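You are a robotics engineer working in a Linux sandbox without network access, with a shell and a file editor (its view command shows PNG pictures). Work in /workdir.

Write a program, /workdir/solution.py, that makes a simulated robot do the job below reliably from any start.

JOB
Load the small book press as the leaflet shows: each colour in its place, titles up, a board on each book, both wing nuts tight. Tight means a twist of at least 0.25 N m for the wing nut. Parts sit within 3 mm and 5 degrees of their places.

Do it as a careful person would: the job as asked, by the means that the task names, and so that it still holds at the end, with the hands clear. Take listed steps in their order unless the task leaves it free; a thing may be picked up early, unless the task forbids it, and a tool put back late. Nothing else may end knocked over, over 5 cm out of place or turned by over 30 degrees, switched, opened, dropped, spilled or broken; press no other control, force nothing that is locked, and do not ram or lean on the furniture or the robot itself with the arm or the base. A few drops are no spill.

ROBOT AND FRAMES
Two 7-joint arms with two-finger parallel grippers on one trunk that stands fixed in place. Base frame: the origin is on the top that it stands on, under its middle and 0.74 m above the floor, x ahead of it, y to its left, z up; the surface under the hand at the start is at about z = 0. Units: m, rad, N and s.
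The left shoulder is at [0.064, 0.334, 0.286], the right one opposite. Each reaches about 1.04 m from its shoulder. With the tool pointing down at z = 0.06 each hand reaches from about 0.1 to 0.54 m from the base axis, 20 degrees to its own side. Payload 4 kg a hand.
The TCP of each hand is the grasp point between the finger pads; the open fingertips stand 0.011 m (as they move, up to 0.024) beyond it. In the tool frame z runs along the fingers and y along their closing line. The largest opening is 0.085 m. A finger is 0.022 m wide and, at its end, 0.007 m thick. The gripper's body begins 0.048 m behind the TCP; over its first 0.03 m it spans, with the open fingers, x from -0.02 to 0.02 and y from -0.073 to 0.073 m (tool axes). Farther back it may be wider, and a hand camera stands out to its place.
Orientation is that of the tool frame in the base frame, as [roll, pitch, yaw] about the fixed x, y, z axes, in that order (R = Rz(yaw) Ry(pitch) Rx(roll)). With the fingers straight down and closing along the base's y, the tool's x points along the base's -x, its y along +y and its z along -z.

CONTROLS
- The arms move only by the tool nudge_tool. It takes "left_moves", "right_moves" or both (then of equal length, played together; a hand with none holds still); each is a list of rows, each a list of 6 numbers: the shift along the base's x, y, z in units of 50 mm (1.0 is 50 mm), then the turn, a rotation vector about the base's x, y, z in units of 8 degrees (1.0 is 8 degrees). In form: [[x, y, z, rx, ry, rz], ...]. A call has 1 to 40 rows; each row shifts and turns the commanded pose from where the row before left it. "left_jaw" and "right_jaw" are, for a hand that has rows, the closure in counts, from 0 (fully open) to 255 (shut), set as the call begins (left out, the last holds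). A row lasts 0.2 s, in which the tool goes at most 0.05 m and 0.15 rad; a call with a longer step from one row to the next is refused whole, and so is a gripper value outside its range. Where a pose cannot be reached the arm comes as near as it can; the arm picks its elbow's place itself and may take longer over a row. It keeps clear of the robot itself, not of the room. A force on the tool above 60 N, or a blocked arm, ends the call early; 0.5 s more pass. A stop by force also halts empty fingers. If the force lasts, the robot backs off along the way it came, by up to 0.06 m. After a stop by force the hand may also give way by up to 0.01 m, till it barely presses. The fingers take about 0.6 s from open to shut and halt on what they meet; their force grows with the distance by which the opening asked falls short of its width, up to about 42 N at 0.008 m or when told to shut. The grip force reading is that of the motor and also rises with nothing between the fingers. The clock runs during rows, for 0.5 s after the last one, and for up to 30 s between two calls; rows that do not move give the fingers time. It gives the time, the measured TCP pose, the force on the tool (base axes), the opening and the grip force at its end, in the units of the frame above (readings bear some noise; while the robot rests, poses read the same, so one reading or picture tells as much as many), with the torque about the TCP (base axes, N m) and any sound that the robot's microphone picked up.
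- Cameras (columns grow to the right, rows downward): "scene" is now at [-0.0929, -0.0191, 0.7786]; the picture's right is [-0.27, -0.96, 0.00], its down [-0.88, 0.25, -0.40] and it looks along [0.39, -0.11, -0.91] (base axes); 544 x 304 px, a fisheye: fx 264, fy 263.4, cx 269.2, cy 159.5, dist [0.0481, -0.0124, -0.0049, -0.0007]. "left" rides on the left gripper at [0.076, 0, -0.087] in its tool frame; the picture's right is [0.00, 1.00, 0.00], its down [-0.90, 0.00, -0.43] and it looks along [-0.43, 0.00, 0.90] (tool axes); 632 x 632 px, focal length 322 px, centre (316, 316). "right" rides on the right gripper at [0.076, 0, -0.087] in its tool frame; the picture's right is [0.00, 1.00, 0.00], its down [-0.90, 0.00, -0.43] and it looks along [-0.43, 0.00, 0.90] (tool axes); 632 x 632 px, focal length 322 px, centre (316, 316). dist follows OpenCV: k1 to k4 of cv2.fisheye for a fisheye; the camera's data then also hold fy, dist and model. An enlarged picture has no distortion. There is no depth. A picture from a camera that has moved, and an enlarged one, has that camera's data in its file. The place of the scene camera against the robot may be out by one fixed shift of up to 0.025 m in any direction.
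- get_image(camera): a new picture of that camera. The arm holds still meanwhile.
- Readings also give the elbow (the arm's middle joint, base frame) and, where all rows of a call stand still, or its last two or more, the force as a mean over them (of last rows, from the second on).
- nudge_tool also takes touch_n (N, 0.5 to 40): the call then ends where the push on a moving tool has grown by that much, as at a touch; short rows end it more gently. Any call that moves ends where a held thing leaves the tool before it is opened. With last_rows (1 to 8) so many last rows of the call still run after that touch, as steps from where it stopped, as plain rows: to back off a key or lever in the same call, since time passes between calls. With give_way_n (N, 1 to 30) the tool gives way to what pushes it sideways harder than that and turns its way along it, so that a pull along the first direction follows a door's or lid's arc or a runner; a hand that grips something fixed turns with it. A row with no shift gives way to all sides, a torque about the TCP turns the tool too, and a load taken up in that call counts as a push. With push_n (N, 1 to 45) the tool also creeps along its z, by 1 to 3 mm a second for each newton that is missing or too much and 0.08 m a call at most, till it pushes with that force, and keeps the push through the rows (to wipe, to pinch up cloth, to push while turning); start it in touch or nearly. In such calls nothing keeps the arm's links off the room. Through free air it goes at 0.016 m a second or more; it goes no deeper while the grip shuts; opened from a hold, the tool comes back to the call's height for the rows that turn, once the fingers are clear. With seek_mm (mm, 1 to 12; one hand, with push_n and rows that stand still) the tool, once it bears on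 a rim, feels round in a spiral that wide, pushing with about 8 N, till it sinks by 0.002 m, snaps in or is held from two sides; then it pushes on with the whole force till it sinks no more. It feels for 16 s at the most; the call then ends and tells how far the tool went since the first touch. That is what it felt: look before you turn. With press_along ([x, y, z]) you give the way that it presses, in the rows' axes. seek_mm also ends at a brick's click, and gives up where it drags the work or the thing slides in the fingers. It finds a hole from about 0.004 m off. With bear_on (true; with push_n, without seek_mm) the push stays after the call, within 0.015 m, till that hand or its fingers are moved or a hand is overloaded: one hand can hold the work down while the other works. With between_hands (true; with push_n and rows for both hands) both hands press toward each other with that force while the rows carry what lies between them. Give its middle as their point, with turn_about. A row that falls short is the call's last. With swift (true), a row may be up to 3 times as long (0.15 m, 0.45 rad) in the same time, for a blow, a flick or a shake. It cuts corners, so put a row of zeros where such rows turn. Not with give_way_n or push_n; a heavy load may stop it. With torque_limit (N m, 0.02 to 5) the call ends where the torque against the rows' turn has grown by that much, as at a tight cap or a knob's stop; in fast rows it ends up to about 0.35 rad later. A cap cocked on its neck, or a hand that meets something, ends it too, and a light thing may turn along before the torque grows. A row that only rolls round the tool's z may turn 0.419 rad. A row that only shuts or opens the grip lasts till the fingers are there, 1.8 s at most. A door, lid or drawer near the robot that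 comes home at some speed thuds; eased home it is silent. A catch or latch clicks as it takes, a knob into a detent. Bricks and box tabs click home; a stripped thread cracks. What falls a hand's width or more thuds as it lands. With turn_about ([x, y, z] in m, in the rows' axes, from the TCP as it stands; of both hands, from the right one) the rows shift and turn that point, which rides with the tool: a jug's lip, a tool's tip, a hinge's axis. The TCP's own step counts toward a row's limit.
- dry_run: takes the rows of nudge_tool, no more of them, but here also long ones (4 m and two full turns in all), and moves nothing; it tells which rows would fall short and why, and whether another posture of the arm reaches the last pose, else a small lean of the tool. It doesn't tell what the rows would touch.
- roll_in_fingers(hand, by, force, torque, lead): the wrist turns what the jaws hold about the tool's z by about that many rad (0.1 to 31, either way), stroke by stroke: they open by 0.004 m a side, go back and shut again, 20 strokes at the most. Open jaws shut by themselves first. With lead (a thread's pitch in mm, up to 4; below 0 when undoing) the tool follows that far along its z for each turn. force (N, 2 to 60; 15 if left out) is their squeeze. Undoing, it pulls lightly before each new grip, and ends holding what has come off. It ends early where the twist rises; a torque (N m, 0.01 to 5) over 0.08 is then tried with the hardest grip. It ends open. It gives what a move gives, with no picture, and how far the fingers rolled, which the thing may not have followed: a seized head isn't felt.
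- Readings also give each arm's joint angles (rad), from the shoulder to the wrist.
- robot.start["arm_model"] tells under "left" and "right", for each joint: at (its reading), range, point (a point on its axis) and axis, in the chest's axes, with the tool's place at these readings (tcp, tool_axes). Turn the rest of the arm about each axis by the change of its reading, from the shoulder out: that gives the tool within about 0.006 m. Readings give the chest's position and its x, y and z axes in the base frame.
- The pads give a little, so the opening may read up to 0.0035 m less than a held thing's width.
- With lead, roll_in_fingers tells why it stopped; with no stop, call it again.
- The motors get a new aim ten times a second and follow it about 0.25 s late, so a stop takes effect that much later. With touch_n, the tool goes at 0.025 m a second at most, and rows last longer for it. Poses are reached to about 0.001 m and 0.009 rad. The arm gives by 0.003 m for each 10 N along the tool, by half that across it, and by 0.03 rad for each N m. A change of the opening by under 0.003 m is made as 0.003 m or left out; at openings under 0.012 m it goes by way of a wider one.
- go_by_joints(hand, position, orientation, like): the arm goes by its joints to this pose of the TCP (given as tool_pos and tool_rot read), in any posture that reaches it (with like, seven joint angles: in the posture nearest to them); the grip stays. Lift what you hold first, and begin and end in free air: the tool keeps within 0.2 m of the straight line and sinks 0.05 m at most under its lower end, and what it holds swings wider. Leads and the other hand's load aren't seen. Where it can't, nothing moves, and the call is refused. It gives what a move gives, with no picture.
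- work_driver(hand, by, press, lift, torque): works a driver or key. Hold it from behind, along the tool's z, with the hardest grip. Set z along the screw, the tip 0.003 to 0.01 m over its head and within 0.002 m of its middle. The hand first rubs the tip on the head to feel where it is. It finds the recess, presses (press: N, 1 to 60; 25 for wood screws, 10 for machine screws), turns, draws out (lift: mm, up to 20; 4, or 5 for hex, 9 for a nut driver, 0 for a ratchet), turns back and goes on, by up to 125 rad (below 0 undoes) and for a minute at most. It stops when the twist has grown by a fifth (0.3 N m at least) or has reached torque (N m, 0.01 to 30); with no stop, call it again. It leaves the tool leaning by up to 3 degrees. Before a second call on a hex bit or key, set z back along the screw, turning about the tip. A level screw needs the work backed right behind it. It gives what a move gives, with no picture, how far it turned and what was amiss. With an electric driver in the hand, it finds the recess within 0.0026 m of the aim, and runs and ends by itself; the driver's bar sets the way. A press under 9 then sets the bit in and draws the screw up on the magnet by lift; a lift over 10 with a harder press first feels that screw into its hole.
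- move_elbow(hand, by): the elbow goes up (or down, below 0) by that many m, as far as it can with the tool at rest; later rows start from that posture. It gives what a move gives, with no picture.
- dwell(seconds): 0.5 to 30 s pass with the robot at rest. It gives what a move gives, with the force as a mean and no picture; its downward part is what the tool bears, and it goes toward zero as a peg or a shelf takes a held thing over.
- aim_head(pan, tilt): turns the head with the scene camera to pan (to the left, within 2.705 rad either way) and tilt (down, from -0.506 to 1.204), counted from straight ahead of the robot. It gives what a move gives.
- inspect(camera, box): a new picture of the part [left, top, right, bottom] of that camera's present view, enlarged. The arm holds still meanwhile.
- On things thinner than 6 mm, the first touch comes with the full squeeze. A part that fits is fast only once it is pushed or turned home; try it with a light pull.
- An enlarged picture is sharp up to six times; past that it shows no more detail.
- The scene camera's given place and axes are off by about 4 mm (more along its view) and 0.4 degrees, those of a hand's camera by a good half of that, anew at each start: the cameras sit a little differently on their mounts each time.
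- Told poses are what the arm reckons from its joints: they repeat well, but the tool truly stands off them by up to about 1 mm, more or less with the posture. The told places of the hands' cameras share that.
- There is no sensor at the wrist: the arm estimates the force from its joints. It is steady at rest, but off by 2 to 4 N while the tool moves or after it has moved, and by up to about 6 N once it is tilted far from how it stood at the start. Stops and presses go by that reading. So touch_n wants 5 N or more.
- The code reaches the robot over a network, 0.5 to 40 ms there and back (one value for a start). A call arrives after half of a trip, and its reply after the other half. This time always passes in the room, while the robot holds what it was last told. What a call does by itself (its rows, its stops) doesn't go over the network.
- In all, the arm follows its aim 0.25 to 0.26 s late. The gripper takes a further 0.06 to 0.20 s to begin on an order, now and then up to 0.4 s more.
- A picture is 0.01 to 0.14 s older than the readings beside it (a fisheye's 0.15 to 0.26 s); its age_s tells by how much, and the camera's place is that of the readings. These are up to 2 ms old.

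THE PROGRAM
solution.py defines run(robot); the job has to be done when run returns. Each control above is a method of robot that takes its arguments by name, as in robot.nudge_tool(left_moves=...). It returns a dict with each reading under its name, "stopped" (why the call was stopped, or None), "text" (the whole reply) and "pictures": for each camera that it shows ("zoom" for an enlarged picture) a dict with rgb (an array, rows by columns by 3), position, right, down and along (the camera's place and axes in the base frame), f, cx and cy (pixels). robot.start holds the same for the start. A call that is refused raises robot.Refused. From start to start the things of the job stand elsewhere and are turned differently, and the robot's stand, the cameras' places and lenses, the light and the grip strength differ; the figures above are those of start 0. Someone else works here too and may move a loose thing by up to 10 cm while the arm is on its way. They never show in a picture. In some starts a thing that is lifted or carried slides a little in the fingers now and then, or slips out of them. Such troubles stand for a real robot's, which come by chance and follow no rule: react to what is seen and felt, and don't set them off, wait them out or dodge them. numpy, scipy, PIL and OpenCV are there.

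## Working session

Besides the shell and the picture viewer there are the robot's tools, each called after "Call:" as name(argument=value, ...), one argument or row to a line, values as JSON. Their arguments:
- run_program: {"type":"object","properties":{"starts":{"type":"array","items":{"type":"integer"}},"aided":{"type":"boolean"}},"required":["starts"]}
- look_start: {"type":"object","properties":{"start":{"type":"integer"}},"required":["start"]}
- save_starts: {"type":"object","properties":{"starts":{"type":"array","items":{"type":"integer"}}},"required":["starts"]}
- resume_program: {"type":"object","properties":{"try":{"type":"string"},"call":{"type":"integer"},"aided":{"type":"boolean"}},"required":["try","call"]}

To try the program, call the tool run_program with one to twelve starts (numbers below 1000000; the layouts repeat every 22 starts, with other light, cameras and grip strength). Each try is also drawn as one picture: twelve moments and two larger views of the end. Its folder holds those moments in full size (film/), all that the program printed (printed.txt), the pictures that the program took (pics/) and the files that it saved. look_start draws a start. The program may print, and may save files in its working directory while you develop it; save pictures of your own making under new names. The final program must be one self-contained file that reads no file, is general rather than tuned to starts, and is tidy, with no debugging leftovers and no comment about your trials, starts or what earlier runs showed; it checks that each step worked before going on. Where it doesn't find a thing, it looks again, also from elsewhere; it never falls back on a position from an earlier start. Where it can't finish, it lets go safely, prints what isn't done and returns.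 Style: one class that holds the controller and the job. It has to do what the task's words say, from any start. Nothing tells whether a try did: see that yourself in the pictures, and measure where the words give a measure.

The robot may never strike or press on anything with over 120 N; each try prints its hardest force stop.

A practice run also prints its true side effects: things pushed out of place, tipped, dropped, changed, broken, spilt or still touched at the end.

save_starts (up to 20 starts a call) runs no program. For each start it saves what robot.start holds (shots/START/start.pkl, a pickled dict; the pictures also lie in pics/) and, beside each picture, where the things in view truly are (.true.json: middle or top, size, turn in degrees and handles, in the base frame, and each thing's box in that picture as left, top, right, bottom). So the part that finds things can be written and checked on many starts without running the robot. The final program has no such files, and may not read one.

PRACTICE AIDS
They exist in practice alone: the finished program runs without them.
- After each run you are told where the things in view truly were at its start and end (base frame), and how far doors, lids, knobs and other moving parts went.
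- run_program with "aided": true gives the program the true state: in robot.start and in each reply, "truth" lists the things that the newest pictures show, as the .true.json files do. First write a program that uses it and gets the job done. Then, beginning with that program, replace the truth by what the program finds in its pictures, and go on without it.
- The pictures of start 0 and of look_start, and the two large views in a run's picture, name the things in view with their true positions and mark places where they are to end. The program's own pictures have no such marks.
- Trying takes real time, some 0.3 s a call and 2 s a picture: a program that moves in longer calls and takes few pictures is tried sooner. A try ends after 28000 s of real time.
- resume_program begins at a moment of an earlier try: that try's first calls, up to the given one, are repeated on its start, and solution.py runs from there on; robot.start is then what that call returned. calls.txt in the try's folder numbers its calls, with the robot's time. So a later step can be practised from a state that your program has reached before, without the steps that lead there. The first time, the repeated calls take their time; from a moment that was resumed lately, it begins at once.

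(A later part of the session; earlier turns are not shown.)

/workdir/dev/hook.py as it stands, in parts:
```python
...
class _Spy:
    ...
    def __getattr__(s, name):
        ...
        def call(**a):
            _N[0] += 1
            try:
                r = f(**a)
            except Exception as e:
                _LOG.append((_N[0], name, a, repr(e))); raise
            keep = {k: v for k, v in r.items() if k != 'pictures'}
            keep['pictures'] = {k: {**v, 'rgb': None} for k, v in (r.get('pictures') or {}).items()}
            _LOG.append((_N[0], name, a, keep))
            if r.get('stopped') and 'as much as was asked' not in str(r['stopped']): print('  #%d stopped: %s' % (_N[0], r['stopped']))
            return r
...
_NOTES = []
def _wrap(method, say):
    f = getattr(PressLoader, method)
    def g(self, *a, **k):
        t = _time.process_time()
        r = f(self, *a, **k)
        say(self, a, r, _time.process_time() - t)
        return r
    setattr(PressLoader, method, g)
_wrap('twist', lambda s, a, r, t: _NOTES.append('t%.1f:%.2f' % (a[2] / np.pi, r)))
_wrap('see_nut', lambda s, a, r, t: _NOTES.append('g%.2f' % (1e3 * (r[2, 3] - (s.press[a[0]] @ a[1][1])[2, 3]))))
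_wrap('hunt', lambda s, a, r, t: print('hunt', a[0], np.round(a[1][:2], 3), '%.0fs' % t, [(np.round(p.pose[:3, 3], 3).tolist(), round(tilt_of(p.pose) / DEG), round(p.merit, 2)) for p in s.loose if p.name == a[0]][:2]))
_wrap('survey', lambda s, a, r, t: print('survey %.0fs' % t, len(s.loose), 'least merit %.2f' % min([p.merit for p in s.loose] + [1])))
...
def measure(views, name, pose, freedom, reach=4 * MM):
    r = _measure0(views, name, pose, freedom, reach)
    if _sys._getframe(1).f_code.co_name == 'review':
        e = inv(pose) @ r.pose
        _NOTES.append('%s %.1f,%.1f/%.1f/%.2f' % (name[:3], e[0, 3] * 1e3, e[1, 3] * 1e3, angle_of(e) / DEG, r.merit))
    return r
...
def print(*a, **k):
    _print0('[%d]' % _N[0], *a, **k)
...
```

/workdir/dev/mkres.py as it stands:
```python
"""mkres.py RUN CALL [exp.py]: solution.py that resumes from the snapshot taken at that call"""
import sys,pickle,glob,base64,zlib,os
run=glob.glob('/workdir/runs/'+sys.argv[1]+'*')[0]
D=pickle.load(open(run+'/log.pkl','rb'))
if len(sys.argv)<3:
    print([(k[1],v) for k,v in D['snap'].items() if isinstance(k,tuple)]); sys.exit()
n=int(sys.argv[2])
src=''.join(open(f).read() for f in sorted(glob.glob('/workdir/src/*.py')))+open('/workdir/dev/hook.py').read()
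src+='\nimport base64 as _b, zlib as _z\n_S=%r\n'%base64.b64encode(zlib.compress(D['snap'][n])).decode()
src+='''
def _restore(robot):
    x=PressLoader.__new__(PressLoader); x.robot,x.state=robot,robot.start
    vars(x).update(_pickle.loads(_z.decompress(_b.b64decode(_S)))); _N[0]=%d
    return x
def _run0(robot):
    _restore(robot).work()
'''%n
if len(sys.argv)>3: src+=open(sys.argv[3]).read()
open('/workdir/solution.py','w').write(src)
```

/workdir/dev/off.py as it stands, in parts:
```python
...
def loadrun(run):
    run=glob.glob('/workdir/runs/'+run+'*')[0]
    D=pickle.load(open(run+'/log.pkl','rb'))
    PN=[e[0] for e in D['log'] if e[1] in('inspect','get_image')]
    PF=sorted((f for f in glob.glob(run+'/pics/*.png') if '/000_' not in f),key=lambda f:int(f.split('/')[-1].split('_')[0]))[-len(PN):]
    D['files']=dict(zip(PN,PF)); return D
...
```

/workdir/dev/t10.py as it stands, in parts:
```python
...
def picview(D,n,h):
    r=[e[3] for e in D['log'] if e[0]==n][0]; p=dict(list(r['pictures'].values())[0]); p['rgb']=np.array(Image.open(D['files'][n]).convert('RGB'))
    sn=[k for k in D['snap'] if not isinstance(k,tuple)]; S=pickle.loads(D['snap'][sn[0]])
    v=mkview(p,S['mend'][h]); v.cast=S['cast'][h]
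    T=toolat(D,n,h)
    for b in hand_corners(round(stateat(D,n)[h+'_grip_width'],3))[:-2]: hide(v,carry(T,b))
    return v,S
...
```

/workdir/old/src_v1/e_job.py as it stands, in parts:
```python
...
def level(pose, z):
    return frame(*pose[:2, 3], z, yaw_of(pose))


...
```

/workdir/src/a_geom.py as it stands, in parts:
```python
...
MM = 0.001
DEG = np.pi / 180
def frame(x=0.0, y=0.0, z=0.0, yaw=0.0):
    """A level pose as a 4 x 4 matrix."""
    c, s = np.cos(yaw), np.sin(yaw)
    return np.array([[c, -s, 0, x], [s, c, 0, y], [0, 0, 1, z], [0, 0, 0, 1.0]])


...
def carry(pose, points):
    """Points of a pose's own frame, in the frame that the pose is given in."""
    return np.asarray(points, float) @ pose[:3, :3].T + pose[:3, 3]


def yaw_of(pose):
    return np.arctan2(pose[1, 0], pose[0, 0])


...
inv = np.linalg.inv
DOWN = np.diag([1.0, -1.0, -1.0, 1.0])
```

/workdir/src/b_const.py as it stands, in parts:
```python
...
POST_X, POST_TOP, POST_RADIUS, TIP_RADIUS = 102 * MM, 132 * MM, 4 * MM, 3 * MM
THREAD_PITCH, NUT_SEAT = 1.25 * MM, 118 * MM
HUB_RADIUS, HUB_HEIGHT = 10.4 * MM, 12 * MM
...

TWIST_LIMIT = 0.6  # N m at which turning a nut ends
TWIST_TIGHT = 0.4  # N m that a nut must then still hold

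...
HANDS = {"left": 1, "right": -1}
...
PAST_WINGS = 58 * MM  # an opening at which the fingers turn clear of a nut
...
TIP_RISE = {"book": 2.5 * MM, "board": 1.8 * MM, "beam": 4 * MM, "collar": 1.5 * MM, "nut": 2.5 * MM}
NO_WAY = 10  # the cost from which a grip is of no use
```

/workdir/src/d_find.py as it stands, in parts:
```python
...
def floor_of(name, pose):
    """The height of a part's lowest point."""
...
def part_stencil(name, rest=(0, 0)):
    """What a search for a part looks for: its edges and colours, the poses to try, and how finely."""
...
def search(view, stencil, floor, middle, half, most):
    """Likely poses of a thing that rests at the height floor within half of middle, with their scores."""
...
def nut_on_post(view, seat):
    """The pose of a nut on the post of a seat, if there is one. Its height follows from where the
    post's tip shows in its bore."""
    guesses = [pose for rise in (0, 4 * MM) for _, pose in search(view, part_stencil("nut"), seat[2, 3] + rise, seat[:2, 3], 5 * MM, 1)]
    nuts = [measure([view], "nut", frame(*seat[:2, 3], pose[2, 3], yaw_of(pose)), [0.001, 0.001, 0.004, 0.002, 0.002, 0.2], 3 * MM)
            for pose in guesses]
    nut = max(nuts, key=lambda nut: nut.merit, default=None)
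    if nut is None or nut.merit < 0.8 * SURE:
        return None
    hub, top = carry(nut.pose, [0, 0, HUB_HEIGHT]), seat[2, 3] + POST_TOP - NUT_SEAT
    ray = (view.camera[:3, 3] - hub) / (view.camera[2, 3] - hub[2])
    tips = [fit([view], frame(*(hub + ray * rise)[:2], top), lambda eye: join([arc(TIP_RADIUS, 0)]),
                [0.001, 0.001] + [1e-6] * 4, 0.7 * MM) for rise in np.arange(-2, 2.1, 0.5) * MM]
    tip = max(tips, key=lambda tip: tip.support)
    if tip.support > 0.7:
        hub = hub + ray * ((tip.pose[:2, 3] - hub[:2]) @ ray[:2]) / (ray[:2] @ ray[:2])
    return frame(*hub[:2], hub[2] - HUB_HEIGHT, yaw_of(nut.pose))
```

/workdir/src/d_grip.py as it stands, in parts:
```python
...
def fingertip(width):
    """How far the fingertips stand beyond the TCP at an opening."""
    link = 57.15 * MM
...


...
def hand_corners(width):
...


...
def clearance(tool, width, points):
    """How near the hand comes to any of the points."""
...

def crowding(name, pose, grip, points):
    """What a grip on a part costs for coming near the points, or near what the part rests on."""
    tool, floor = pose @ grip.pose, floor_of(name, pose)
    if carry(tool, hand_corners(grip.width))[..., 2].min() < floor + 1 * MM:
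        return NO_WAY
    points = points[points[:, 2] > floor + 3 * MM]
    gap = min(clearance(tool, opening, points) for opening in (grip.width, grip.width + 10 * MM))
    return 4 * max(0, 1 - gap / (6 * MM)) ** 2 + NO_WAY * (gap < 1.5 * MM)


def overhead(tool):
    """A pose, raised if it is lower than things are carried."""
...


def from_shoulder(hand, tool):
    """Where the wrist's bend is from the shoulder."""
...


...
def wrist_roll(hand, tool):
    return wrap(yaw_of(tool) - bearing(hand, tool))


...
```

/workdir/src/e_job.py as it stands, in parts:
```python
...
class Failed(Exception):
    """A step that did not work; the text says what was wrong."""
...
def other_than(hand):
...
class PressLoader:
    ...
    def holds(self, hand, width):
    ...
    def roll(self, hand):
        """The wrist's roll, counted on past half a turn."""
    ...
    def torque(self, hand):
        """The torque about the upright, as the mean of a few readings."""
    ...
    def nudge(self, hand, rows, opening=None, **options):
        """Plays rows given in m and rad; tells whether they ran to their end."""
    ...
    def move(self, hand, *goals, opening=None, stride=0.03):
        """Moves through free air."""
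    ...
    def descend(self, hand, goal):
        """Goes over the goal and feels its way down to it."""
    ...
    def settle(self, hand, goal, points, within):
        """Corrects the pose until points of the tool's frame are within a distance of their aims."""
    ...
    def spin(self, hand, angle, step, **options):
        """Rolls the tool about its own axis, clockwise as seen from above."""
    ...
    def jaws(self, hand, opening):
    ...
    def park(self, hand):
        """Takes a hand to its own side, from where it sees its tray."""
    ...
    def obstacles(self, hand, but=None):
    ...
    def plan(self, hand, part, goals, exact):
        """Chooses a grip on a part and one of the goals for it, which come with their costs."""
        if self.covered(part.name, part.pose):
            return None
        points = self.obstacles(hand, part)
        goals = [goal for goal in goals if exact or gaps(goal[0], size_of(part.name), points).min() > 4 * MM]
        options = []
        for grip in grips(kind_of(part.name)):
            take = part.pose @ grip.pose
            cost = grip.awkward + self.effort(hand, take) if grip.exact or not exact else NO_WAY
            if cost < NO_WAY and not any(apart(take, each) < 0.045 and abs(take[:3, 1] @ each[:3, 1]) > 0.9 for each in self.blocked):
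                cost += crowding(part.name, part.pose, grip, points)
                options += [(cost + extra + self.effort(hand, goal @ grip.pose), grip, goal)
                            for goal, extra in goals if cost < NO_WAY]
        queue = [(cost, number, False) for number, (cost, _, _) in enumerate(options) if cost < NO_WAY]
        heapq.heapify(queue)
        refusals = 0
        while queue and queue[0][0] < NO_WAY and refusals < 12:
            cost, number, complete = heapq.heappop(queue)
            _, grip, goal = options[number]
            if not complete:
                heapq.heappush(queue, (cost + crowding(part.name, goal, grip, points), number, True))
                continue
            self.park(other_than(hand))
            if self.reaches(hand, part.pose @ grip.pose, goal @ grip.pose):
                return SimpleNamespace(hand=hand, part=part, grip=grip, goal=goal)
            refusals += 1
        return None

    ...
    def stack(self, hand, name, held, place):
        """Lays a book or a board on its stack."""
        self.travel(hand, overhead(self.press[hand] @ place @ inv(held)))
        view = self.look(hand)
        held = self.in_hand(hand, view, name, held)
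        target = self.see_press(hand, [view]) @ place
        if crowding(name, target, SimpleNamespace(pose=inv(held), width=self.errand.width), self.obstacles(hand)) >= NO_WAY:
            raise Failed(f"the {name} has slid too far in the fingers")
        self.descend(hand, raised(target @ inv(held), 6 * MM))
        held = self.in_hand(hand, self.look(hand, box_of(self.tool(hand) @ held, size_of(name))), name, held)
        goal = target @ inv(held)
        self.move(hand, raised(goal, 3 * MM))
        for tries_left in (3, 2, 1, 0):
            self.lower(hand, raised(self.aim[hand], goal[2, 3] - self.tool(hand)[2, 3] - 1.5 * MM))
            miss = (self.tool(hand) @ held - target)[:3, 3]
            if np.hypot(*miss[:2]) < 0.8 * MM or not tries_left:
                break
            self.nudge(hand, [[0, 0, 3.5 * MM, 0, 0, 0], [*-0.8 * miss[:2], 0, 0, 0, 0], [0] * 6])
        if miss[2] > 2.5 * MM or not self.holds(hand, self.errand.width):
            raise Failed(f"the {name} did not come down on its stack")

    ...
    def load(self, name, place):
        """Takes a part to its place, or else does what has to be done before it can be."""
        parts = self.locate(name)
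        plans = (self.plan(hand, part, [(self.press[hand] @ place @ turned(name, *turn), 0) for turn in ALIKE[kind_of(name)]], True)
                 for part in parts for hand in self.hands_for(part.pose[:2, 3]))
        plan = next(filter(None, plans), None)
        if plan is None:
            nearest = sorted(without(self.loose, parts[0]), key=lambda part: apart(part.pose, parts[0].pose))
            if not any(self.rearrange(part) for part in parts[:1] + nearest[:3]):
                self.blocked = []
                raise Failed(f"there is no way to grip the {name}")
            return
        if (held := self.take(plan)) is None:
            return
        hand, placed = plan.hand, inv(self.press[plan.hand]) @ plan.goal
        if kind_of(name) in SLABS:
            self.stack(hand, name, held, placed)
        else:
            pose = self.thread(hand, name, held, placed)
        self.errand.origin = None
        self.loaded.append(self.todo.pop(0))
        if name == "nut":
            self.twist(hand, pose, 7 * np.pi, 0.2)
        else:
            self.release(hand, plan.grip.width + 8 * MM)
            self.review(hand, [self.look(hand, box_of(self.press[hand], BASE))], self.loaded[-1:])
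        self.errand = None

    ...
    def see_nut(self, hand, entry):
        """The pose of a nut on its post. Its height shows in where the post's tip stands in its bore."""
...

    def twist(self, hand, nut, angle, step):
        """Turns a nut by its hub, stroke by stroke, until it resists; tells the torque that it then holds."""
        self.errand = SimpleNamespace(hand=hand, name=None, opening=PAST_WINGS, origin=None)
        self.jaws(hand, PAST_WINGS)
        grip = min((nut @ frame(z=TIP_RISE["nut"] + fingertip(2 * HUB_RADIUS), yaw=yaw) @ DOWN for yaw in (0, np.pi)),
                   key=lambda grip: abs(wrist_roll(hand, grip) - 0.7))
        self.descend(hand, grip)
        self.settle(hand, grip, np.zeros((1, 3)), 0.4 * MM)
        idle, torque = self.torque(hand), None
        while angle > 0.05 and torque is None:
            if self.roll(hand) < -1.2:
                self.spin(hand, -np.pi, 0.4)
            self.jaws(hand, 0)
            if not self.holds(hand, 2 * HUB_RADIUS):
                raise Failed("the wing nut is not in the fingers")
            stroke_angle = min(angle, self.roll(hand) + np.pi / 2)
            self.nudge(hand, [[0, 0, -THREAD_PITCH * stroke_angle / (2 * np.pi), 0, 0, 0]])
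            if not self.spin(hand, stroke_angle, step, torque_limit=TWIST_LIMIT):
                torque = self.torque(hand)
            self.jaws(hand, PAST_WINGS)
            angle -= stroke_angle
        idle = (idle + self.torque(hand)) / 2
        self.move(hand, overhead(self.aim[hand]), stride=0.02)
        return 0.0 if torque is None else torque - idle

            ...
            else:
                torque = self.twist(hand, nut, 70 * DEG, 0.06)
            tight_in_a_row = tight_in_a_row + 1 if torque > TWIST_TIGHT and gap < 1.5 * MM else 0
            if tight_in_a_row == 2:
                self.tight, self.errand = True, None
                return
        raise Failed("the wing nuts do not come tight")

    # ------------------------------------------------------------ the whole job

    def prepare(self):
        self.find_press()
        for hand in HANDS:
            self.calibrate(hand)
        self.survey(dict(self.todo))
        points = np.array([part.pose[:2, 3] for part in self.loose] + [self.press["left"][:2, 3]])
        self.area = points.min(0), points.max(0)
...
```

```bash
cd /workdir && python3 - <<'E'
import re
def sub(f,a,b):
    s=open(f).read(); assert s.count(a)==1,(f,a,s.count(a)); open(f,'w').write(s.replace(a,b))
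g,j,d,c='src/d_grip.py','src/e_job.py','src/d_find.py','src/b_const.py'
sub(g,'''def crowding(name, pose, grip, points):
    """What a grip on a part costs for coming near the points, or near what the part rests on."""
    tool, floor = pose @ grip.pose, floor_of(name, pose)
    if carry(tool, hand_corners(grip.width))[..., 2].min() < floor + 1 * MM:
        return NO_WAY
    points = points[points[:, 2] > floor + 3 * MM]
    gap = min(clearance(tool, opening, points) for opening in (grip.width, grip.width + 10 * MM))''',
'''def crowding(tool, width, floor, points):
    """What a grip costs for coming near the points, or near the floor that the part rests on."""
    if carry(tool, hand_corners(width))[..., 2].min() < floor + 1 * MM:
        return NO_WAY
    points = points[points[:, 2] > floor + 4 * MM]
    gap = min(clearance(tool, opening, points) for opening in (width, width + 10 * MM))''')
sub(j,"cost += crowding(part.name, part.pose, grip, points)","cost += crowding(take, grip.width, floor_of(part.name, part.pose), points)")
sub(j,"heapq.heappush(queue, (cost + crowding(part.name, goal, grip, points), number, True))",
      "cost += crowding(goal @ grip.pose, grip.width, floor_of(part.name, goal), points)\n                heapq.heappush(queue, (cost, number, True))")
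sub(j,"if crowding(name, target, SimpleNamespace(pose=inv(held), width=self.errand.width), self.obstacles(hand)) >= NO_WAY:",
      "if crowding(target @ inv(held), self.errand.width, floor_of(name, target) - 2 * MM, self.obstacles(hand)) >= NO_WAY:")
sub(d,'''    guesses = [pose for rise in (0, 4 * MM) for _, pose in search(view, part_stencil("nut"), seat[2, 3] + rise, seat[:2, 3], 5 * MM, 1)]
    nuts = [measure([view], "nut", frame(*seat[:2, 3], pose[2, 3], yaw_of(pose)), [0.001, 0.001, 0.004, 0.002, 0.002, 0.2], 3 * MM)
            for pose in guesses]
''','''    guesses = [pose @ frame(yaw=yaw * DEG) for rise in (0, 4 * MM) for yaw in (-10, 0, 10)
               for _, pose in search(view, part_stencil("nut"), seat[2, 3] + rise, seat[:2, 3], 6 * MM, 1)]
    nuts = [measure([view], "nut", pose, [0.002, 0.002, 0.003, 0.002, 0.002, 0.2], 2 * MM) for pose in guesses]
''')
s=open(j).read()
a=s.index("    def twist(self"); b=s.index("    # ------------------------------------------------------------ the whole job")
s=s[:a]+'''    def reach_nut(self, hand, nut):
        """Brings the open fingers down to both sides of a nut's hub."""
        self.errand = SimpleNamespace(hand=hand, name=None, opening=PAST_WINGS, origin=None)
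        self.jaws(hand, PAST_WINGS)
        grip = min((nut @ frame(z=TIP_RISE["nut"] + fingertip(2 * HUB_RADIUS), yaw=yaw) @ DOWN for yaw in (0, np.pi)),
                   key=lambda grip: abs(wrist_roll(hand, grip) - 0.8))
        self.descend(hand, grip)
        self.settle(hand, grip, np.zeros((1, 3)), 0.4 * MM)

    def grip_nut(self, hand):
        self.jaws(hand, 0)
        if not self.holds(hand, 2 * HUB_RADIUS):
            raise Failed("the wing nut is not in the fingers")

    def run_down(self, hand, nut, angle):
        """Turns a nut by its hub, stroke by stroke, through an angle or until it resists."""
        self.reach_nut(hand, nut)
        free = True
        while angle > 0.05 and free:
            if self.roll(hand) < -1.2:
                self.spin(hand, -np.pi, 0.4)
            self.grip_nut(hand)
            stroke_angle = min(angle, self.roll(hand) + np.pi / 2)
            self.nudge(hand, [[0, 0, -THREAD_PITCH * stroke_angle / (2 * np.pi), 0, 0, 0]])
            free = self.spin(hand, stroke_angle, 0.2, torque_limit=TWIST_AIM)
            self.jaws(hand, PAST_WINGS)
            angle -= stroke_angle
        self.move(hand, overhead(self.aim[hand]), stride=0.02)

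    def pull_tight(self, hand, nut):
        """Turns a nut in short steps until it resists hard, and tells the twist that it then holds.
        The fingers may slip round the hub until they bear on the wings."""
        self.reach_nut(hand, nut)
        self.grip_nut(hand)
        for _ in range(30):
            self.spin(hand, 0.06, 0.06)
            if self.state[f"{hand}_wrist_torque"][2] > TWIST_AIM:
                break
        loaded = self.torque(hand)
        self.jaws(hand, PAST_WINGS)
        twist = loaded - self.torque(hand)
        self.move(hand, overhead(self.aim[hand]), stride=0.02)
        return twist

    def tighten(self):
        """Runs both nuts down to just over their collars, then tightens them by turns so that the beam stays level."""
        nuts = self.loaded[-2:]
        hand = min(HANDS, key=lambda hand: max(abs(np.linalg.norm(from_shoulder(hand, self.press[hand] @ place @ DOWN)) - 0.45)
                                               for _, place in nuts))
        self.park(other_than(hand))
        tight_in_a_row = 0
        for visit in range(20):
            entry = nuts[visit % 2]
            nut = self.see_nut(hand, entry)
            gap = nut[2, 3] - (self.press[hand] @ entry[1])[2, 3]
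            if gap > (1.5 if visit > 5 else 0.6) * MM:
                self.run_down(hand, nut, gap / THREAD_PITCH * 2 * np.pi)
                tight_in_a_row = 0
            else:
                tight_in_a_row = tight_in_a_row + 1 if self.pull_tight(hand, nut) > TWIST_TIGHT else 0
            if tight_in_a_row == 3:
                self.tight, self.errand = True, None
                return
        raise Failed("the wing nuts do not come tight")

'''+s[b:]
s=s.replace("self.twist(hand, pose, 7 * np.pi, 0.2)","self.run_down(hand, pose, 7 * np.pi)")
open(j,'w').write(s)
sub(c,'''TWIST_LIMIT = 0.6  # N m at which turning a nut ends
TWIST_TIGHT = 0.4  # N m that a nut must then still hold''','''TWIST_AIM = 0.8  # N m at which turning a nut ends, as the wrist reads it with its own friction
TWIST_TIGHT = 0.45  # N m by which that reading must fall when the fingers let go''')
h='dev/hook.py'
sub(h,"_wrap('twist', lambda s, a, r, t: _NOTES.append('t%.1f:%.2f' % (a[2] / np.pi, r)))","_wrap('pull_tight', lambda s, a, r, t: _NOTES.append('T%.2f' % r))")
sub(h,"_NOTES.append('g%.2f' % (1e3 * (r[2, 3] - (s.press[a[0]] @ a[1][1])[2, 3])))","_NOTES.append('g%.1f@%.0f' % (1e3 * (r[2, 3] - (s.press[a[0]] @ a[1][1])[2, 3]), yaw_of(r) / DEG % 180))")
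sub(h,"round(p.merit, 2))","round(float(p.merit), 2))")
sub(h,"print('  #%d stopped: %s' % (_N[0], r['stopped']))","print('  stopped: %s' % r['stopped'][8:90])")
E
sed -n 1,40p dev/t11.py; sed -n 1,14p dev/t10.py
```

```text
__name__='x'
exec(open('/workdir/dev/t10.py').read())
D=loadrun('017_start8'); ims=[]
for n,side in ((330,-1),(398,1)):
    v,S=picview(D,n,'left'); seat=S['press']['left']@frame(side*POST_X,0,NUT_SEAT)
    t=time.time(); p=nut_on_post(v,seat); print(n,show(inv(seat)@p),time.time()-t); ims.append(draw(v,p,nut_model))
sheet(ims,2,500)
exec(open('/workdir/dev/off.py').read())
import time
def picview(D,n,h):
    r=[e[3] for e in D['log'] if e[0]==n][0]; p=dict(list(r['pictures'].values())[0]); p['rgb']=np.array(Image.open(D['files'][n]).convert('RGB'))
    sn=[k for k in D['snap'] if not isinstance(k,tuple)]; S=pickle.loads(D['snap'][sn[0]])
    v=mkview(p,S['mend'][h]); v.cast=S['cast'][h]
    T=toolat(D,n,h)
    for b in hand_corners(round(stateat(D,n)[h+'_grip_width'],3))[:-2]: hide(v,carry(T,b))
    return v,S
if __name__=='__main__':
  for run in sys.argv[1:]:
    D=loadrun(run)
    for n,name,k,r in D['log']:
        if name=='get_image' and 15<n<=26:
```

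```bash
cd /workdir && cat > dev/t13.py <<'E'
__name__='x'
exec(open('/workdir/dev/t10.py').read())
D=loadrun('019_start8'); out=[]
S=pickle.loads(D['snap'][533])
ns=sorted({f['n'] for f in D['fits'] if f['model']=='nut_model' and f['n']>533})
m0=measure
def measure(*a):
    r=m0(*a); M.append(r.merit); return r
for i,n in enumerate(ns):
    if not(i<22 or i>len(ns)-20): continue
    v,_=picview(D,n,'right'); seat=S['press']['right']@frame((-1,1)[i%2]*POST_X,0,NUT_SEAT); M=[]
    t=time.time(); p=nut_on_post(v,seat); e=inv(seat)@p
    out.append('%d %s %.1f,%.1f g%.2f @%.0f m%.2f %.1fs'%(n,'AB'[i%2],e[0,3]*1e3,e[1,3]*1e3,e[2,3]*1e3,yaw_of(p)/DEG%180,max(M),time.time()-t))
for a,b in zip(out[::2],out[1::2]): print(a,' || ',b)
E
python3 dev/t13.py
```

```text
536 A 0.1,0.6 g3.34 @102 m0.88 0.4s  ||  575 B -0.0,-0.5 g2.79 @80 m0.89 0.3s
610 A -0.0,0.6 g0.22 @110 m0.88 0.4s  ||  629 B 0.3,-0.6 g0.10 @54 m0.90 0.3s
643 A 0.0,0.6 g-0.09 @40 m0.92 0.3s  ||  657 B 0.2,-0.9 g-0.49 @180 m0.90 0.3s
676 A 0.1,0.9 g-0.91 @169 m0.96 0.4s  ||  690 B -0.0,-0.4 g0.03 @146 m0.99 0.3s
707 A -0.1,0.7 g-0.11 @134 m0.93 0.4s  ||  728 B 0.1,-0.4 g-0.16 @126 m1.00 0.4s
748 A 0.0,0.3 g-0.31 @125 m0.95 0.4s  ||  764 B 0.1,-0.7 g-0.56 @124 m0.98 0.4s
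785 A -0.1,0.5 g-0.42 @116 m0.91 0.4s  ||  799 B 0.1,-0.8 g0.28 @122 m0.98 0.4s
815 A 0.3,0.6 g-0.50 @77 m0.86 0.4s  ||  831 B 0.1,-0.5 g0.29 @121 m0.97 0.4s
847 A 0.1,0.8 g-0.53 @75 m0.82 0.4s  ||  863 B 0.2,-0.7 g0.34 @120 m0.98 0.4s
884 A 0.1,0.7 g-0.47 @72 m0.82 0.4s  ||  902 B -0.0,-0.5 g0.23 @120 m0.96 0.4s
919 A -0.2,0.5 g-0.66 @54 m0.92 0.4s  ||  935 B 0.1,-0.9 g0.30 @120 m0.98 0.4s
2855 B 0.3,-2.0 g-0.03 @98 m0.89 0.4s  ||  2874 A -1.3,1.2 g3.03 @22 m0.95 0.4s
2895 B 0.3,-1.8 g-0.20 @94 m0.85 0.4s  ||  2913 A 0.2,1.2 g-0.37 @22 m0.96 0.4s
2934 B 0.5,-2.0 g-0.34 @94 m0.82 0.4s  ||  2951 A 0.2,1.3 g-0.75 @22 m0.93 0.4s
2972 B 0.3,-1.8 g0.34 @92 m0.89 0.4s  ||  2988 A 0.5,1.1 g-0.72 @22 m0.95 0.4s
3005 B 0.5,-1.7 g-0.22 @92 m0.86 0.4s  ||  3023 A 0.4,1.3 g-0.39 @22 m0.95 0.4s
3040 B 0.2,-1.9 g-0.25 @89 m0.85 0.4s  ||  3056 A 0.3,1.2 g-0.71 @22 m0.94 0.4s
3077 B 0.4,-1.9 g-0.11 @87 m0.88 0.4s  ||  3098 A -1.3,1.2 g2.90 @22 m0.97 0.4s
3116 B 0.3,-2.0 g-0.25 @86 m0.88 0.4s  ||  3133 A -1.4,1.4 g2.93 @22 m0.96 0.4s
3151 B 0.1,-2.0 g-0.24 @85 m0.85 0.4s  ||  3167 A 0.4,1.2 g-0.70 @22 m0.94 0.4s
```

```bash
cd /workdir && sed -i 's/for rise in np.arange(-2, 2.1, 0.5) \* MM\]/for rise in np.arange(-4, 4.1, 0.5) * MM]/' src/d_find.py && python3 dev/t13.py | tail -9 && python3 dev/mkres.py 019 533
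```

```text
2855 B 0.3,-2.0 g-0.13 @98 m0.89 0.4s  ||  2874 A 0.3,1.2 g-0.40 @22 m0.95 0.4s
2895 B 0.3,-1.8 g-0.34 @94 m0.85 0.4s  ||  2913 A 0.2,1.2 g-0.44 @22 m0.96 0.4s
2934 B 0.6,-2.1 g-0.74 @94 m0.82 0.4s  ||  2951 A 0.2,1.3 g-0.78 @22 m0.93 0.4s
2972 B 0.4,-1.8 g0.18 @92 m0.89 0.4s  ||  2988 A 0.5,1.1 g-0.74 @22 m0.95 0.4s
3005 B 0.5,-1.7 g-0.25 @92 m0.86 0.4s  ||  3023 A 0.4,1.3 g-0.44 @22 m0.95 0.4s
3040 B 0.4,-2.0 g-0.70 @89 m0.85 0.4s  ||  3056 A 0.3,1.2 g-0.73 @22 m0.94 0.4s
3077 B 0.4,-1.9 g-0.26 @87 m0.88 0.4s  ||  3098 A 0.2,1.2 g-0.40 @22 m0.97 0.4s
3116 B 0.3,-2.0 g-0.27 @86 m0.88 0.4s  ||  3133 A 0.2,1.3 g-0.46 @22 m0.96 0.4s
3151 B 0.4,-2.1 g-0.78 @85 m0.85 0.4s  ||  3167 A 0.5,1.2 g-0.82 @22 m0.94 0.4s
```

Call:
resume_program(
  try="019_start8",
  call=533,
  aided=true,
)

```text
start 8: the program ran to its end; ended at 1424 s after 348 calls; force stops 0; side effects: none; picture: runs/020_start8/film.png
truly, at the start (base frame, m): small book press middle [0.364, -0.134, 0.066], turned -92.0 degrees; miniature book middle [0.37, 0.17, 0.011], turned -88.0 degrees; pressing board middle [0.272, -0.328, 0.009], turned -92.0 degrees; miniature book middle [0.272, 0.252, 0.011], turned -93.0 degrees; pressing board middle [0.272, -0.41, 0.009], turned -89.0 degrees; miniature book middle [0.272, 0.088, 0.011], turned -89.0 degrees; pressing board middle [0.272, -0.492, 0.009], turned -87.0 degrees; miniature book middle [0.37, 0.088, 0.011], turned -88.0 degrees; pressing board middle [0.37, -0.328, 0.009], turned -92.0 degrees; miniature book middle [0.272, 0.17, 0.011], turned -93.0 degrees; pressing board middle [0.37, -0.41, 0.009], turned -89.0 degrees; miniature book middle [0.37, 0.252, 0.011], turned -89.0 degrees; pressing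 board middle [0.37, -0.492, 0.009], turned -87.0 degrees; press beam middle [0.453, -0.41, 0.013], turned -90.0 degrees; steel collar middle [0.45, 0.195, 0.009], turned -90.0 degrees; steel collar middle [0.45, 0.145, 0.009], turned -90.0 degrees
truly, at the end (base frame, m): small book press middle [0.364, -0.134, 0.066], turned -92.0 degrees; miniature book middle [0.366, -0.092, 0.029], turned -92.0 degrees; pressing board middle [0.363, -0.176, 0.063], turned -92.0 degrees; miniature book middle [0.363, -0.177, 0.029], turned -92.0 degrees; pressing board middle [0.362, -0.175, 0.086], turned -92.0 degrees; miniature book middle [0.366, -0.093, 0.052], turned -92.0 degrees; miniature book middle [0.362, -0.176, 0.052], turned -92.0 degrees; pressing board middle [0.367, -0.093, 0.063], turned -92.0 degrees; miniature book middle [0.365, -0.092, 0.075], turned -92.0 degrees; pressing board middle [0.365, -0.092, 0.086], turned -92.0 degrees; miniature book middle [0.362, -0.176, 0.075], turned -92.0 degrees; pressing board middle [0.366, -0.092, 0.04], turned -92.0 degrees; press beam middle [0.363, -0.134, 0.099], turned 88.0 degrees; steel collar middle [0.367, -0.032, 0.113], turned -123.0 degrees; steel collar middle [0.359, -0.237, 0.113], turned -122.0 degrees; wing nut middle [0.36, -0.236, 0.13], turned -51.0 degrees
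g3.3@104 | g2.7@80 | g0.0@52 | T0.08 | g0.2@25 | T0.31 | g-0.3@144 | T0.43 | g-0.7@138 | T0.75 | g-0.5@78 | T0.43 | g-0.6@138 | T0.68 | g-0.7@53 | T0.64 | g-0.5@134 | T1.02
calls 881 cpu 5
```

```bash
cd /workdir && python3 - <<'E'
import pickle,numpy as np
D=pickle.load(open('runs/020_start8/log.pkl','rb'))
line=''
for n,name,a,r in D['log']:
    if name=='inspect' and line: print(line); line=''
    if name=='nudge_tool' and 'right_moves' in a:
        m=np.array(a['right_moves'])
        if len(m)==2 and abs(abs(m[0,5])*8-3.44)<0.1: line+='%.2f '%r['right_wrist_torque'][2]; w=r['right_grip_width']; F=r['right_contact_force']
        elif len(m)==1 and not m.any(): line+='[%.2f w%.1f] '%(r['right_wrist_torque'][2],r['right_grip_width']*1e3)
print(line)
E
```

```text
0.28 0.23 0.24 0.05 0.07 0.04 0.16 0.12 0.08 0.00 0.01 0.12 0.08 0.00 -0.04 0.01 0.12 0.03 0.00 0.12 -0.02 0.04 0.14 0.03 0.23 0.27 0.19 0.14 0.08 0.12 [0.09 w20.5] [0.09 w20.5] [0.02 w57.8] [0.02 w57.8] 
0.23 0.26 0.28 0.23 0.17 0.21 0.17 0.09 0.07 0.30 0.23 0.35 0.28 0.24 0.17 0.10 0.22 0.05 0.19 0.28 0.22 0.24 0.25 0.37 0.34 0.33 0.43 0.39 0.59 0.50 [0.50 w21.3] [0.46 w21.3] [0.18 w58.5] [0.18 w58.5] 
0.13 0.10 0.23 0.20 0.09 0.21 0.17 0.14 0.00 0.06 0.29 0.33 0.37 0.23 0.28 0.34 0.36 0.29 0.32 0.30 0.51 0.41 0.48 0.46 0.37 0.48 0.45 0.61 0.62 0.52 [0.49 w21.3] [0.37 w21.3] [0.02 w58.5] [0.03 w58.5] 
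0.17 0.21 0.26 0.25 0.13 -0.01 0.15 0.22 0.33 0.32 0.96 [0.80 w21.7] [0.67 w21.7] [0.06 w58.5] [0.06 w58.5] 
0.02 0.06 0.01 0.14 0.32 0.14 0.02 0.21 0.20 0.09 0.30 0.39 0.61 0.56 0.53 0.71 0.79 0.84 [0.67 w21.7] [0.67 w21.3] [0.30 w58.5] [0.29 w58.5] 
0.19 0.17 0.08 0.22 0.21 0.41 0.33 0.21 0.12 0.28 0.58 0.94 [0.68 w21.7] [0.82 w21.7] [0.13 w58.9] [0.14 w58.9] 
0.18 0.15 0.07 0.24 0.09 0.18 0.27 0.08 0.01 0.20 0.55 0.53 0.71 0.76 0.57 0.55 0.66 0.52 0.52 0.68 0.53 0.53 0.53 0.58 0.51 0.58 0.82 [0.79 w21.7] [0.71 w21.7] [0.13 w58.5] [0.13 w58.5] 
0.20 0.18 0.10 0.11 0.27 0.48 0.34 0.30 0.18 0.32 0.64 0.75 1.32 [1.11 w22.8] [0.85 w22.8] [0.07 w58.5] [0.08 w58.5] 
```

```bash
cd /workdir && cat > dev/ed.py <<'E'
def sub(f,a,b):
    f={'g':'src/d_grip.py','j':'src/e_job.py','d':'src/d_find.py','c':'src/b_const.py','h':'dev/hook.py','f':'src/c_fit.py','a':'src/a_geom.py'}.get(f,f)
    s=open('/workdir/'+f).read(); assert s.count(a)==1,(f,a,s.count(a)); open('/workdir/'+f,'w').write(s.replace(a,b))
E
python3 - <<'E'
import sys; sys.path.insert(0,'dev')
from ed import sub
sub('j','''        for _ in range(30):
            self.spin(hand, 0.06, 0.06)
            if self.state[f"{hand}_wrist_torque"][2] > TWIST_AIM:
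                break
''','''        angle = 0.0
        while (torque := self.state[f"{hand}_wrist_torque"][2]) < TWIST_AIM and angle < 1.8:
            step = 0.06 if torque < TWIST_AIM / 2 else 0.03
            self.spin(hand, step, step)
            angle += step
''')
E
./build.sh
```

```text
built
```

Call:
run_program(
  starts=[3,4,7,1],
  aided=true,
)

```text
start 3: the program ran to its end; ended at 592 s after 301 calls; force stops 0; side effects: none; picture: runs/021_start3/film.png
truly, at the start (base frame, m): small book press middle [0.352, 0.204, 0.066], turned -38.0 degrees; miniature book middle [0.37, 0.47, 0.011], turned -88.0 degrees; pressing board middle [0.259, -0.026, 0.009], turned -91.0 degrees; miniature book middle [0.272, 0.552, 0.011], turned -93.0 degrees; pressing board middle [0.26, -0.108, 0.009], turned -88.0 degrees; miniature book middle [0.272, 0.388, 0.011], turned -89.0 degrees; pressing board middle [0.262, -0.19, 0.009], turned -86.0 degrees; miniature book middle [0.37, 0.388, 0.011], turned -88.0 degrees; pressing board middle [0.357, -0.024, 0.009], turned -91.0 degrees; miniature book middle [0.272, 0.47, 0.011], turned -93.0 degrees; pressing board middle [0.358, -0.106, 0.009], turned -88.0 degrees; miniature book middle [0.37, 0.552, 0.011], turned -89.0 degrees; pressing board middle [0.36, -0.188, 0.009], turned -86.0 degrees; press beam middle [0.441, -0.104, 0.013], turned -89.0 degrees; steel collar middle [0.45, 0.495, 0.009], turned -90.0 degrees; steel collar middle [0.45, 0.445, 0.009], turned -90.0 degrees
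truly, at the end (base frame, m): small book press middle [0.352, 0.204, 0.066], turned -38.0 degrees; miniature book middle [0.32, 0.228, 0.029], turned -37.0 degrees; pressing board middle [0.259, -0.026, 0.009], turned -91.0 degrees; miniature book middle [0.385, 0.179, 0.029], turned -38.0 degrees; pressing board middle [0.26, -0.108, 0.009], turned -88.0 degrees; miniature book middle [0.37, 0.471, 0.04], turned 2.0 degrees; pressing board middle [0.291, -0.198, 0.009], turned -86.0 degrees; miniature book middle [0.37, 0.388, 0.011], turned -88.0 degrees; pressing board middle [0.357, -0.024, 0.009], turned -91.0 degrees; miniature book middle [0.272, 0.47, 0.011], turned -93.0 degrees; pressing board middle [0.386, 0.179, 0.041], turned -38.0 degrees; miniature book middle [0.37, 0.552, 0.011], turned -89.0 degrees; pressing board middle [0.317, 0.23, 0.041], turned -37.0 degrees; press beam middle [0.441, -0.104, 0.013], turned -89.0 degrees; steel collar middle [0.45, 0.495, 0.009], turned -90.0 degrees; steel collar middle [0.45, 0.445, 0.009], turned -90.0 degrees
[41] survey 3s 17 least merit 0.68
[111] Setback: the board is not where it was seen.
[119] hunt board [ 0.282 -0.19 ] 6s [([0.358, -0.106, 0.003], 1, 1.0), ([0.26, -0.108, 0.003], 0, 0.91)]
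[160] rearrange green True
[165] Setback: the green is not where it was seen.
[173] hunt green [0.369 0.488] 3s [([0.37, 0.479, 0.04], 90, 0.84)]
[188] Setback: the green has shifted.
[201] Setback: the green is not where it was seen.
[209] hunt green [0.369 0.49 ] 4s []
[228] survey 0s 12 least merit 0.68
[234] hunt green [ 0.354 -0.19 ] 5s []
[240] hunt green [ 0.354 -0.041] 5s [([0.304, 0.038, 0.028], 94, 0.75)]
[245] Setback: the green is not where it was seen.
[253] hunt green [0.302 0.015] 5s [([0.252, 0.056, 0.034], 169, 0.72)]
[268] Setback: the green is not in the fingers.
[271] Setback: the right hand did not get to its aim (out of reach).
[279] survey 0s 13 least merit 0.50
[286] Setback: the green is not where it was seen.
[294] hunt green [0.246 0.346] 6s [([0.255, 0.3, 0.017], 178, 0.62)]
[301] Not done: load the green, load the yellow, load the board, load the board, load the purple, load the black, load the board, load the board, load the beam, load the collar, load the collar, load the nut, load the nut, tighten the wing nuts.
red 0.9,0.0/0.2/0.99 | blu 0.0,0.1/0.0/1.00 | boa -1.0,-0.3/0.2/0.99 | blu -0.2,0.1/0.1/0.99 | boa -1.3,-0.8/0.3/0.95 | boa 0.2,-0.9/0.5/0.65 | boa -1.2,-0.8/0.2/0.96 | boa -0.0,0.4/0.3/0.82 | boa -1.2,-0.8/0.3/0.98 | boa -0.0,0.5/0.3/0.84 | boa -1.2,-0.7/0.2/1.00 | boa 0.1,0.4/0.3/0.84 | boa -1.4,-0.6/0.2/0.90 | boa 0.0,0.6/0.3/0.82 | boa -1.2,-0.8/0.2/0.94 | boa 0.0,0.4/0.3/0.81
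calls 301 cpu 55

start 4: the program ran to its end; ended at 1476 s after 895 calls; force stops 0; side effects: none; picture: runs/021_start4/film.png
truly, at the start (base frame, m): small book press middle [0.306, -0.188, 0.066], turned -23.0 degrees; miniature book middle [0.36, 0.108, 0.011], turned -91.0 degrees; pressing board middle [0.254, -0.37, 0.009], turned -100.0 degrees; miniature book middle [0.267, 0.195, 0.011], turned -96.0 degrees; pressing board middle [0.242, -0.451, 0.009], turned -97.0 degrees; miniature book middle [0.258, 0.031, 0.011], turned -92.0 degrees; pressing board middle [0.231, -0.532, 0.009], turned -95.0 degrees; miniature book middle [0.356, 0.026, 0.011], turned -91.0 degrees; pressing board middle [0.351, -0.384, 0.009], turned -100.0 degrees; miniature book middle [0.262, 0.113, 0.011], turned -96.0 degrees; pressing board middle [0.339, -0.465, 0.009], turned -97.0 degrees; miniature book middle [0.364, 0.19, 0.011], turned -92.0 degrees; pressing board middle [0.328, -0.546, 0.009], turned -95.0 degrees; press beam middle [0.422, -0.477, 0.013], turned -98.0 degrees; steel collar middle [0.442, 0.129, 0.009], turned -93.0 degrees; steel collar middle [0.439, 0.079, 0.009], turned -93.0 degrees
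truly, at the end (base frame, m): small book press middle [0.306, -0.187, 0.066], turned -23.0 degrees; miniature book middle [0.267, -0.169, 0.029], turned -23.0 degrees; pressing board middle [0.266, -0.171, 0.04], turned -23.0 degrees; miniature book middle [0.344, -0.204, 0.029], turned -23.0 degrees; pressing board middle [0.267, -0.171, 0.063], turned -23.0 degrees; miniature book middle [0.267, -0.172, 0.052], turned -23.0 degrees; pressing board middle [0.344, -0.202, 0.086], turned -23.0 degrees; miniature book middle [0.344, -0.203, 0.052], turned -23.0 degrees; pressing board middle [0.344, -0.204, 0.04], turned -23.0 degrees; miniature book middle [0.265, -0.171, 0.075], turned -22.0 degrees; pressing board middle [0.344, -0.203, 0.063], turned -23.0 degrees; miniature book middle [0.345, -0.203, 0.075], turned -23.0 degrees; pressing board middle [0.267, -0.171, 0.086], turned -23.0 degrees; press beam middle [0.307, -0.187, 0.1], turned -23.0 degrees; steel collar middle [0.399, -0.228, 0.113], turned -116.0 degrees; wing nut middle [0.399, -0.227, 0.13], turned 13.0 degrees
[41] survey 3s 17 least merit 0.80
[191] Setback: the board is not where it was seen.
[199] hunt board [ 0.254 -0.532] 6s [([0.34, -0.463, 0.004], 0, 0.98), ([0.329, -0.544, 0.004], 1, 0.94)]
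[331] Setback: the beam did not come down to its place.
[343] hunt beam [ 0.424 -0.475] 1s [([0.424, -0.475, 0.004], 1, 1.0)]
[433]   stopped: in row 5 (left hand): the held thing left the tool; the commanded pose is now the 
[433] Setback: the left hand did not get to its aim (stopped in row 5 (left hand): the held thing left the tool; the commanded pose is now the measured one).
[441] hunt nut [0.437 0.018] 5s [([0.327, 0.023, 0.005], 1, 0.78), ([0.443, 0.189, 0.004], 0, 0.8)]
[895] The press is loaded and both wing nuts are tight.
red 0.1,1.4/0.7/0.92 | blu -0.5,-0.4/0.1/0.66 | boa 0.0,-0.9/0.1/0.82 | boa 0.0,-0.9/0.1/0.88 | gre 1.1,-1.0/0.4/0.94 | yel -0.6,0.2/0.5/0.98 | boa 0.3,0.0/0.3/0.96 | yel -0.3,-0.2/0.4/0.99 | boa 0.1,-0.4/0.2/0.81 | boa 0.0,-0.3/0.2/1.00 | pur -0.6,-0.3/0.4/0.92 | bla 0.2,0.4/0.2/0.93 | boa 0.1,-0.1/0.3/0.89 | boa -0.2,1.3/0.3/0.91 | boa -0.1,0.0/0.2/0.98 | boa -0.5,1.4/0.3/1.00 | bea 0.5,1.3/0.1/0.81 | col 1.2,-1.7/0.0/0.81 | col 0.5,0.1/0.0/0.77 | col 0.7,-0.0/0.0/0.97 | g3.2@71 | g2.8@157 | g-0.1@36 | T0.14 | g-0.6@80 | T0.54 | g-0.3@127 | T0.31 | g-0.7@16 | T0.82 | g-0.5@58 | T0.71 | g-0.6@14 | T0.99
calls 895 cpu 33

start 7: the program ran to its end; ended at 1234 s after 801 calls; force stops 0; side effects: none; picture: runs/021_start7/film.png
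truly, at the start (base frame, m): small book press middle [0.377, -0.128, 0.066], turned -83.0 degrees; miniature book middle [0.381, 0.148, 0.011], turned 92.0 degrees; pressing board middle [0.272, -0.328, 0.009], turned -92.0 degrees; miniature book middle [0.26, 0.232, 0.011], turned -91.0 degrees; pressing board middle [0.272, -0.41, 0.009], turned -89.0 degrees; miniature book middle [0.266, 0.068, 0.011], turned -87.0 degrees; pressing board middle [0.272, -0.492, 0.009], turned -87.0 degrees; miniature book middle [0.364, 0.072, 0.011], turned -86.0 degrees; pressing board middle [0.37, -0.328, 0.009], turned -92.0 degrees; miniature book middle [0.263, 0.15, 0.011], turned -91.0 degrees; pressing board middle [0.37, -0.41, 0.009], turned -89.0 degrees; miniature book middle [0.357, 0.236, 0.011], turned -87.0 degrees; pressing board middle [0.37, -0.492, 0.009], turned -87.0 degrees; press beam middle [0.453, -0.41, 0.013], turned -90.0 degrees; steel collar middle [0.44, 0.182, 0.009], turned -88.0 degrees; steel collar middle [0.442, 0.132, 0.009], turned -88.0 degrees
truly, at the end (base frame, m): small book press middle [0.377, -0.128, 0.066], turned -83.0 degrees; miniature book middle [0.372, -0.086, 0.029], turned -83.0 degrees; pressing board middle [0.383, -0.17, 0.04], turned -83.0 degrees; miniature book middle [0.383, -0.171, 0.029], turned -83.0 degrees; pressing board middle [0.371, -0.086, 0.086], turned -82.0 degrees; miniature book middle [0.373, -0.087, 0.052], turned -83.0 degrees; pressing board middle [0.373, -0.087, 0.04], turned -83.0 degrees; miniature book middle [0.384, -0.17, 0.052], turned -83.0 degrees; pressing board middle [0.372, -0.086, 0.063], turned -83.0 degrees; miniature book middle [0.373, -0.087, 0.075], turned -83.0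 degrees; pressing board middle [0.383, -0.17, 0.086], turned -83.0 degrees; miniature book middle [0.383, -0.17, 0.075], turned -83.0 degrees; pressing board middle [0.383, -0.171, 0.063], turned -83.0 degrees; press beam middle [0.377, -0.129, 0.1], turned 97.0 degrees; steel collar middle [0.364, -0.028, 0.113], turned -111.0 degrees; steel collar middle [0.39, -0.23, 0.113], turned -111.0 degrees
[41] survey 3s 17 least merit 0.75
[801] The press is loaded and both wing nuts are tight.
red -0.6,-0.3/0.2/0.91 | blu 0.1,1.3/0.5/0.93 | boa 0.1,-0.7/0.1/0.67 | boa -0.1,-0.2/0.5/0.77 | gre 0.3,0.6/0.0/0.99 | yel 0.3,1.5/0.3/1.00 | boa 0.0,0.3/0.1/1.00 | boa 0.7,0.4/0.1/0.90 | pur 0.2,0.8/0.1/0.98 | bla 0.5,0.2/0.3/0.91 | boa -0.5,0.2/0.2/0.97 | boa -0.6,0.4/0.4/0.94 | bea 1.0,0.5/0.3/0.83 | col 1.1,0.5/0.0/0.88 | col 0.2,0.0/0.0/0.67 | g3.2@109 | g2.6@96 | g0.2@72 | T0.14 | g0.2@73 | T0.10 | g-0.7@169 | T0.70 | g-0.4@3 | T0.41 | g-0.3@148 | T0.74 | g-0.5@116 | T1.09 | g-0.2@147 | T0.85
calls 801 cpu 19

start 1: the program ran to its end; ended at 1372 s after 857 calls; force stops 0; side effects: none; picture: runs/021_start1/film.png
truly, at the start (base frame, m): small book press middle [0.328, -0.129, 0.066], turned -129.0 degrees; miniature book middle [0.37, 0.17, 0.011], turned -88.0 degrees; pressing board middle [0.272, -0.328, 0.009], turned -92.0 degrees; miniature book middle [0.272, 0.252, 0.011], turned -93.0 degrees; pressing board middle [0.272, -0.41, 0.009], turned -89.0 degrees; miniature book middle [0.272, 0.088, 0.011], turned -89.0 degrees; pressing board middle [0.272, -0.492, 0.009], turned -87.0 degrees; miniature book middle [0.37, 0.088, 0.011], turned -88.0 degrees; pressing board middle [0.37, -0.328, 0.009], turned -92.0 degrees; miniature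 book middle [0.272, 0.17, 0.011], turned -93.0 degrees; pressing board middle [0.37, -0.41, 0.009], turned -89.0 degrees; miniature book middle [0.37, 0.252, 0.011], turned -89.0 degrees; pressing board middle [0.37, -0.492, 0.009], turned -87.0 degrees; press beam middle [0.453, -0.41, 0.013], turned -90.0 degrees; steel collar middle [0.45, 0.195, 0.009], turned -90.0 degrees; steel collar middle [0.45, 0.145, 0.009], turned -90.0 degrees
truly, at the end (base frame, m): small book press middle [0.328, -0.128, 0.066], turned -129.0 degrees; miniature book middle [0.354, -0.097, 0.029], turned -129.0 degrees; pressing board middle [0.302, -0.162, 0.063], turned -129.0 degrees; miniature book middle [0.303, -0.161, 0.029], turned -130.0 degrees; pressing board middle [0.356, -0.095, 0.086], turned -129.0 degrees; miniature book middle [0.355, -0.096, 0.052], turned -130.0 degrees; pressing board middle [0.302, -0.161, 0.086], turned -129.0 degrees; miniature book middle [0.302, -0.162, 0.052], turned -130.0 degrees; pressing board middle [0.355, -0.096, 0.04], turned -129.0 degrees; miniature book middle [0.355, -0.095, 0.075], turned -130.0 degrees; pressing board middle [0.303, -0.162, 0.04], turned -129.0 degrees; miniature book middle [0.301, -0.162, 0.075], turned -129.0 degrees; pressing board middle [0.356, -0.096, 0.063], turned -129.0 degrees; press beam middle [0.329, -0.128, 0.1], turned 51.0 degrees; steel collar middle [0.264, -0.207, 0.113], turned -130.0 degrees; steel collar middle [0.393, -0.05, 0.113], turned -100.0 degrees
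[44] survey 3s 17 least merit 0.69
[95]   stopped: in row 5 (right hand): the held thing left the tool; the commanded pose is now the
[95] Setback: the right hand did not get to its aim (stopped in row 5 (right hand): the held thing left the tool; the commanded pose is now the measured one).
[103] hunt board [ 0.296 -0.33 ] 6s [([0.371, -0.411, 0.004], 0, 0.97), ([0.273, -0.411, 0.004], 0, 0.88)]
[114] Setback: the board is not where it was seen.
[122] hunt board [ 0.39  -0.406] 6s [([0.371, -0.329, 0.003], 0, 0.96), ([0.371, -0.411, 0.004], 1, 0.92)]
[857] The press is loaded and both wing nuts are tight.
red 0.6,-0.1/0.0/0.98 | blu -0.5,1.1/0.3/0.93 | red 0.6,-0.1/0.1/0.96 | blu -0.2,0.8/0.6/0.96 | red 0.5,-0.1/0.1/0.96 | blu -0.3,0.8/0.6/0.96 | boa 0.2,-0.4/0.4/0.65 | boa -0.2,-0.6/0.4/0.72 | gre -0.3,0.3/0.3/1.00 | yel -0.7,1.1/0.3/1.00 | boa -0.1,1.6/0.2/0.83 | boa -0.0,1.0/0.1/0.98 | pur 0.2,-0.0/0.3/0.97 | bla 0.1,0.7/0.1/0.93 | boa 0.0,1.1/0.1/0.83 | boa -0.1,0.8/0.1/0.88 | bea -0.4,1.1/0.0/0.83 | col 0.1,-0.1/0.0/0.89 | col -0.9,0.2/0.0/0.86 | g3.3@127 | g2.8@135 | g-0.4@77 | T0.51 | g0.3@63 | T0.36 | g-0.3@11 | T0.91 | g0.6@173 | T0.43 | g-0.3@8 | T1.04 | g-0.4@106 | T1.18 | g-0.2@10 | T0.81
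calls 857 cpu 33
```

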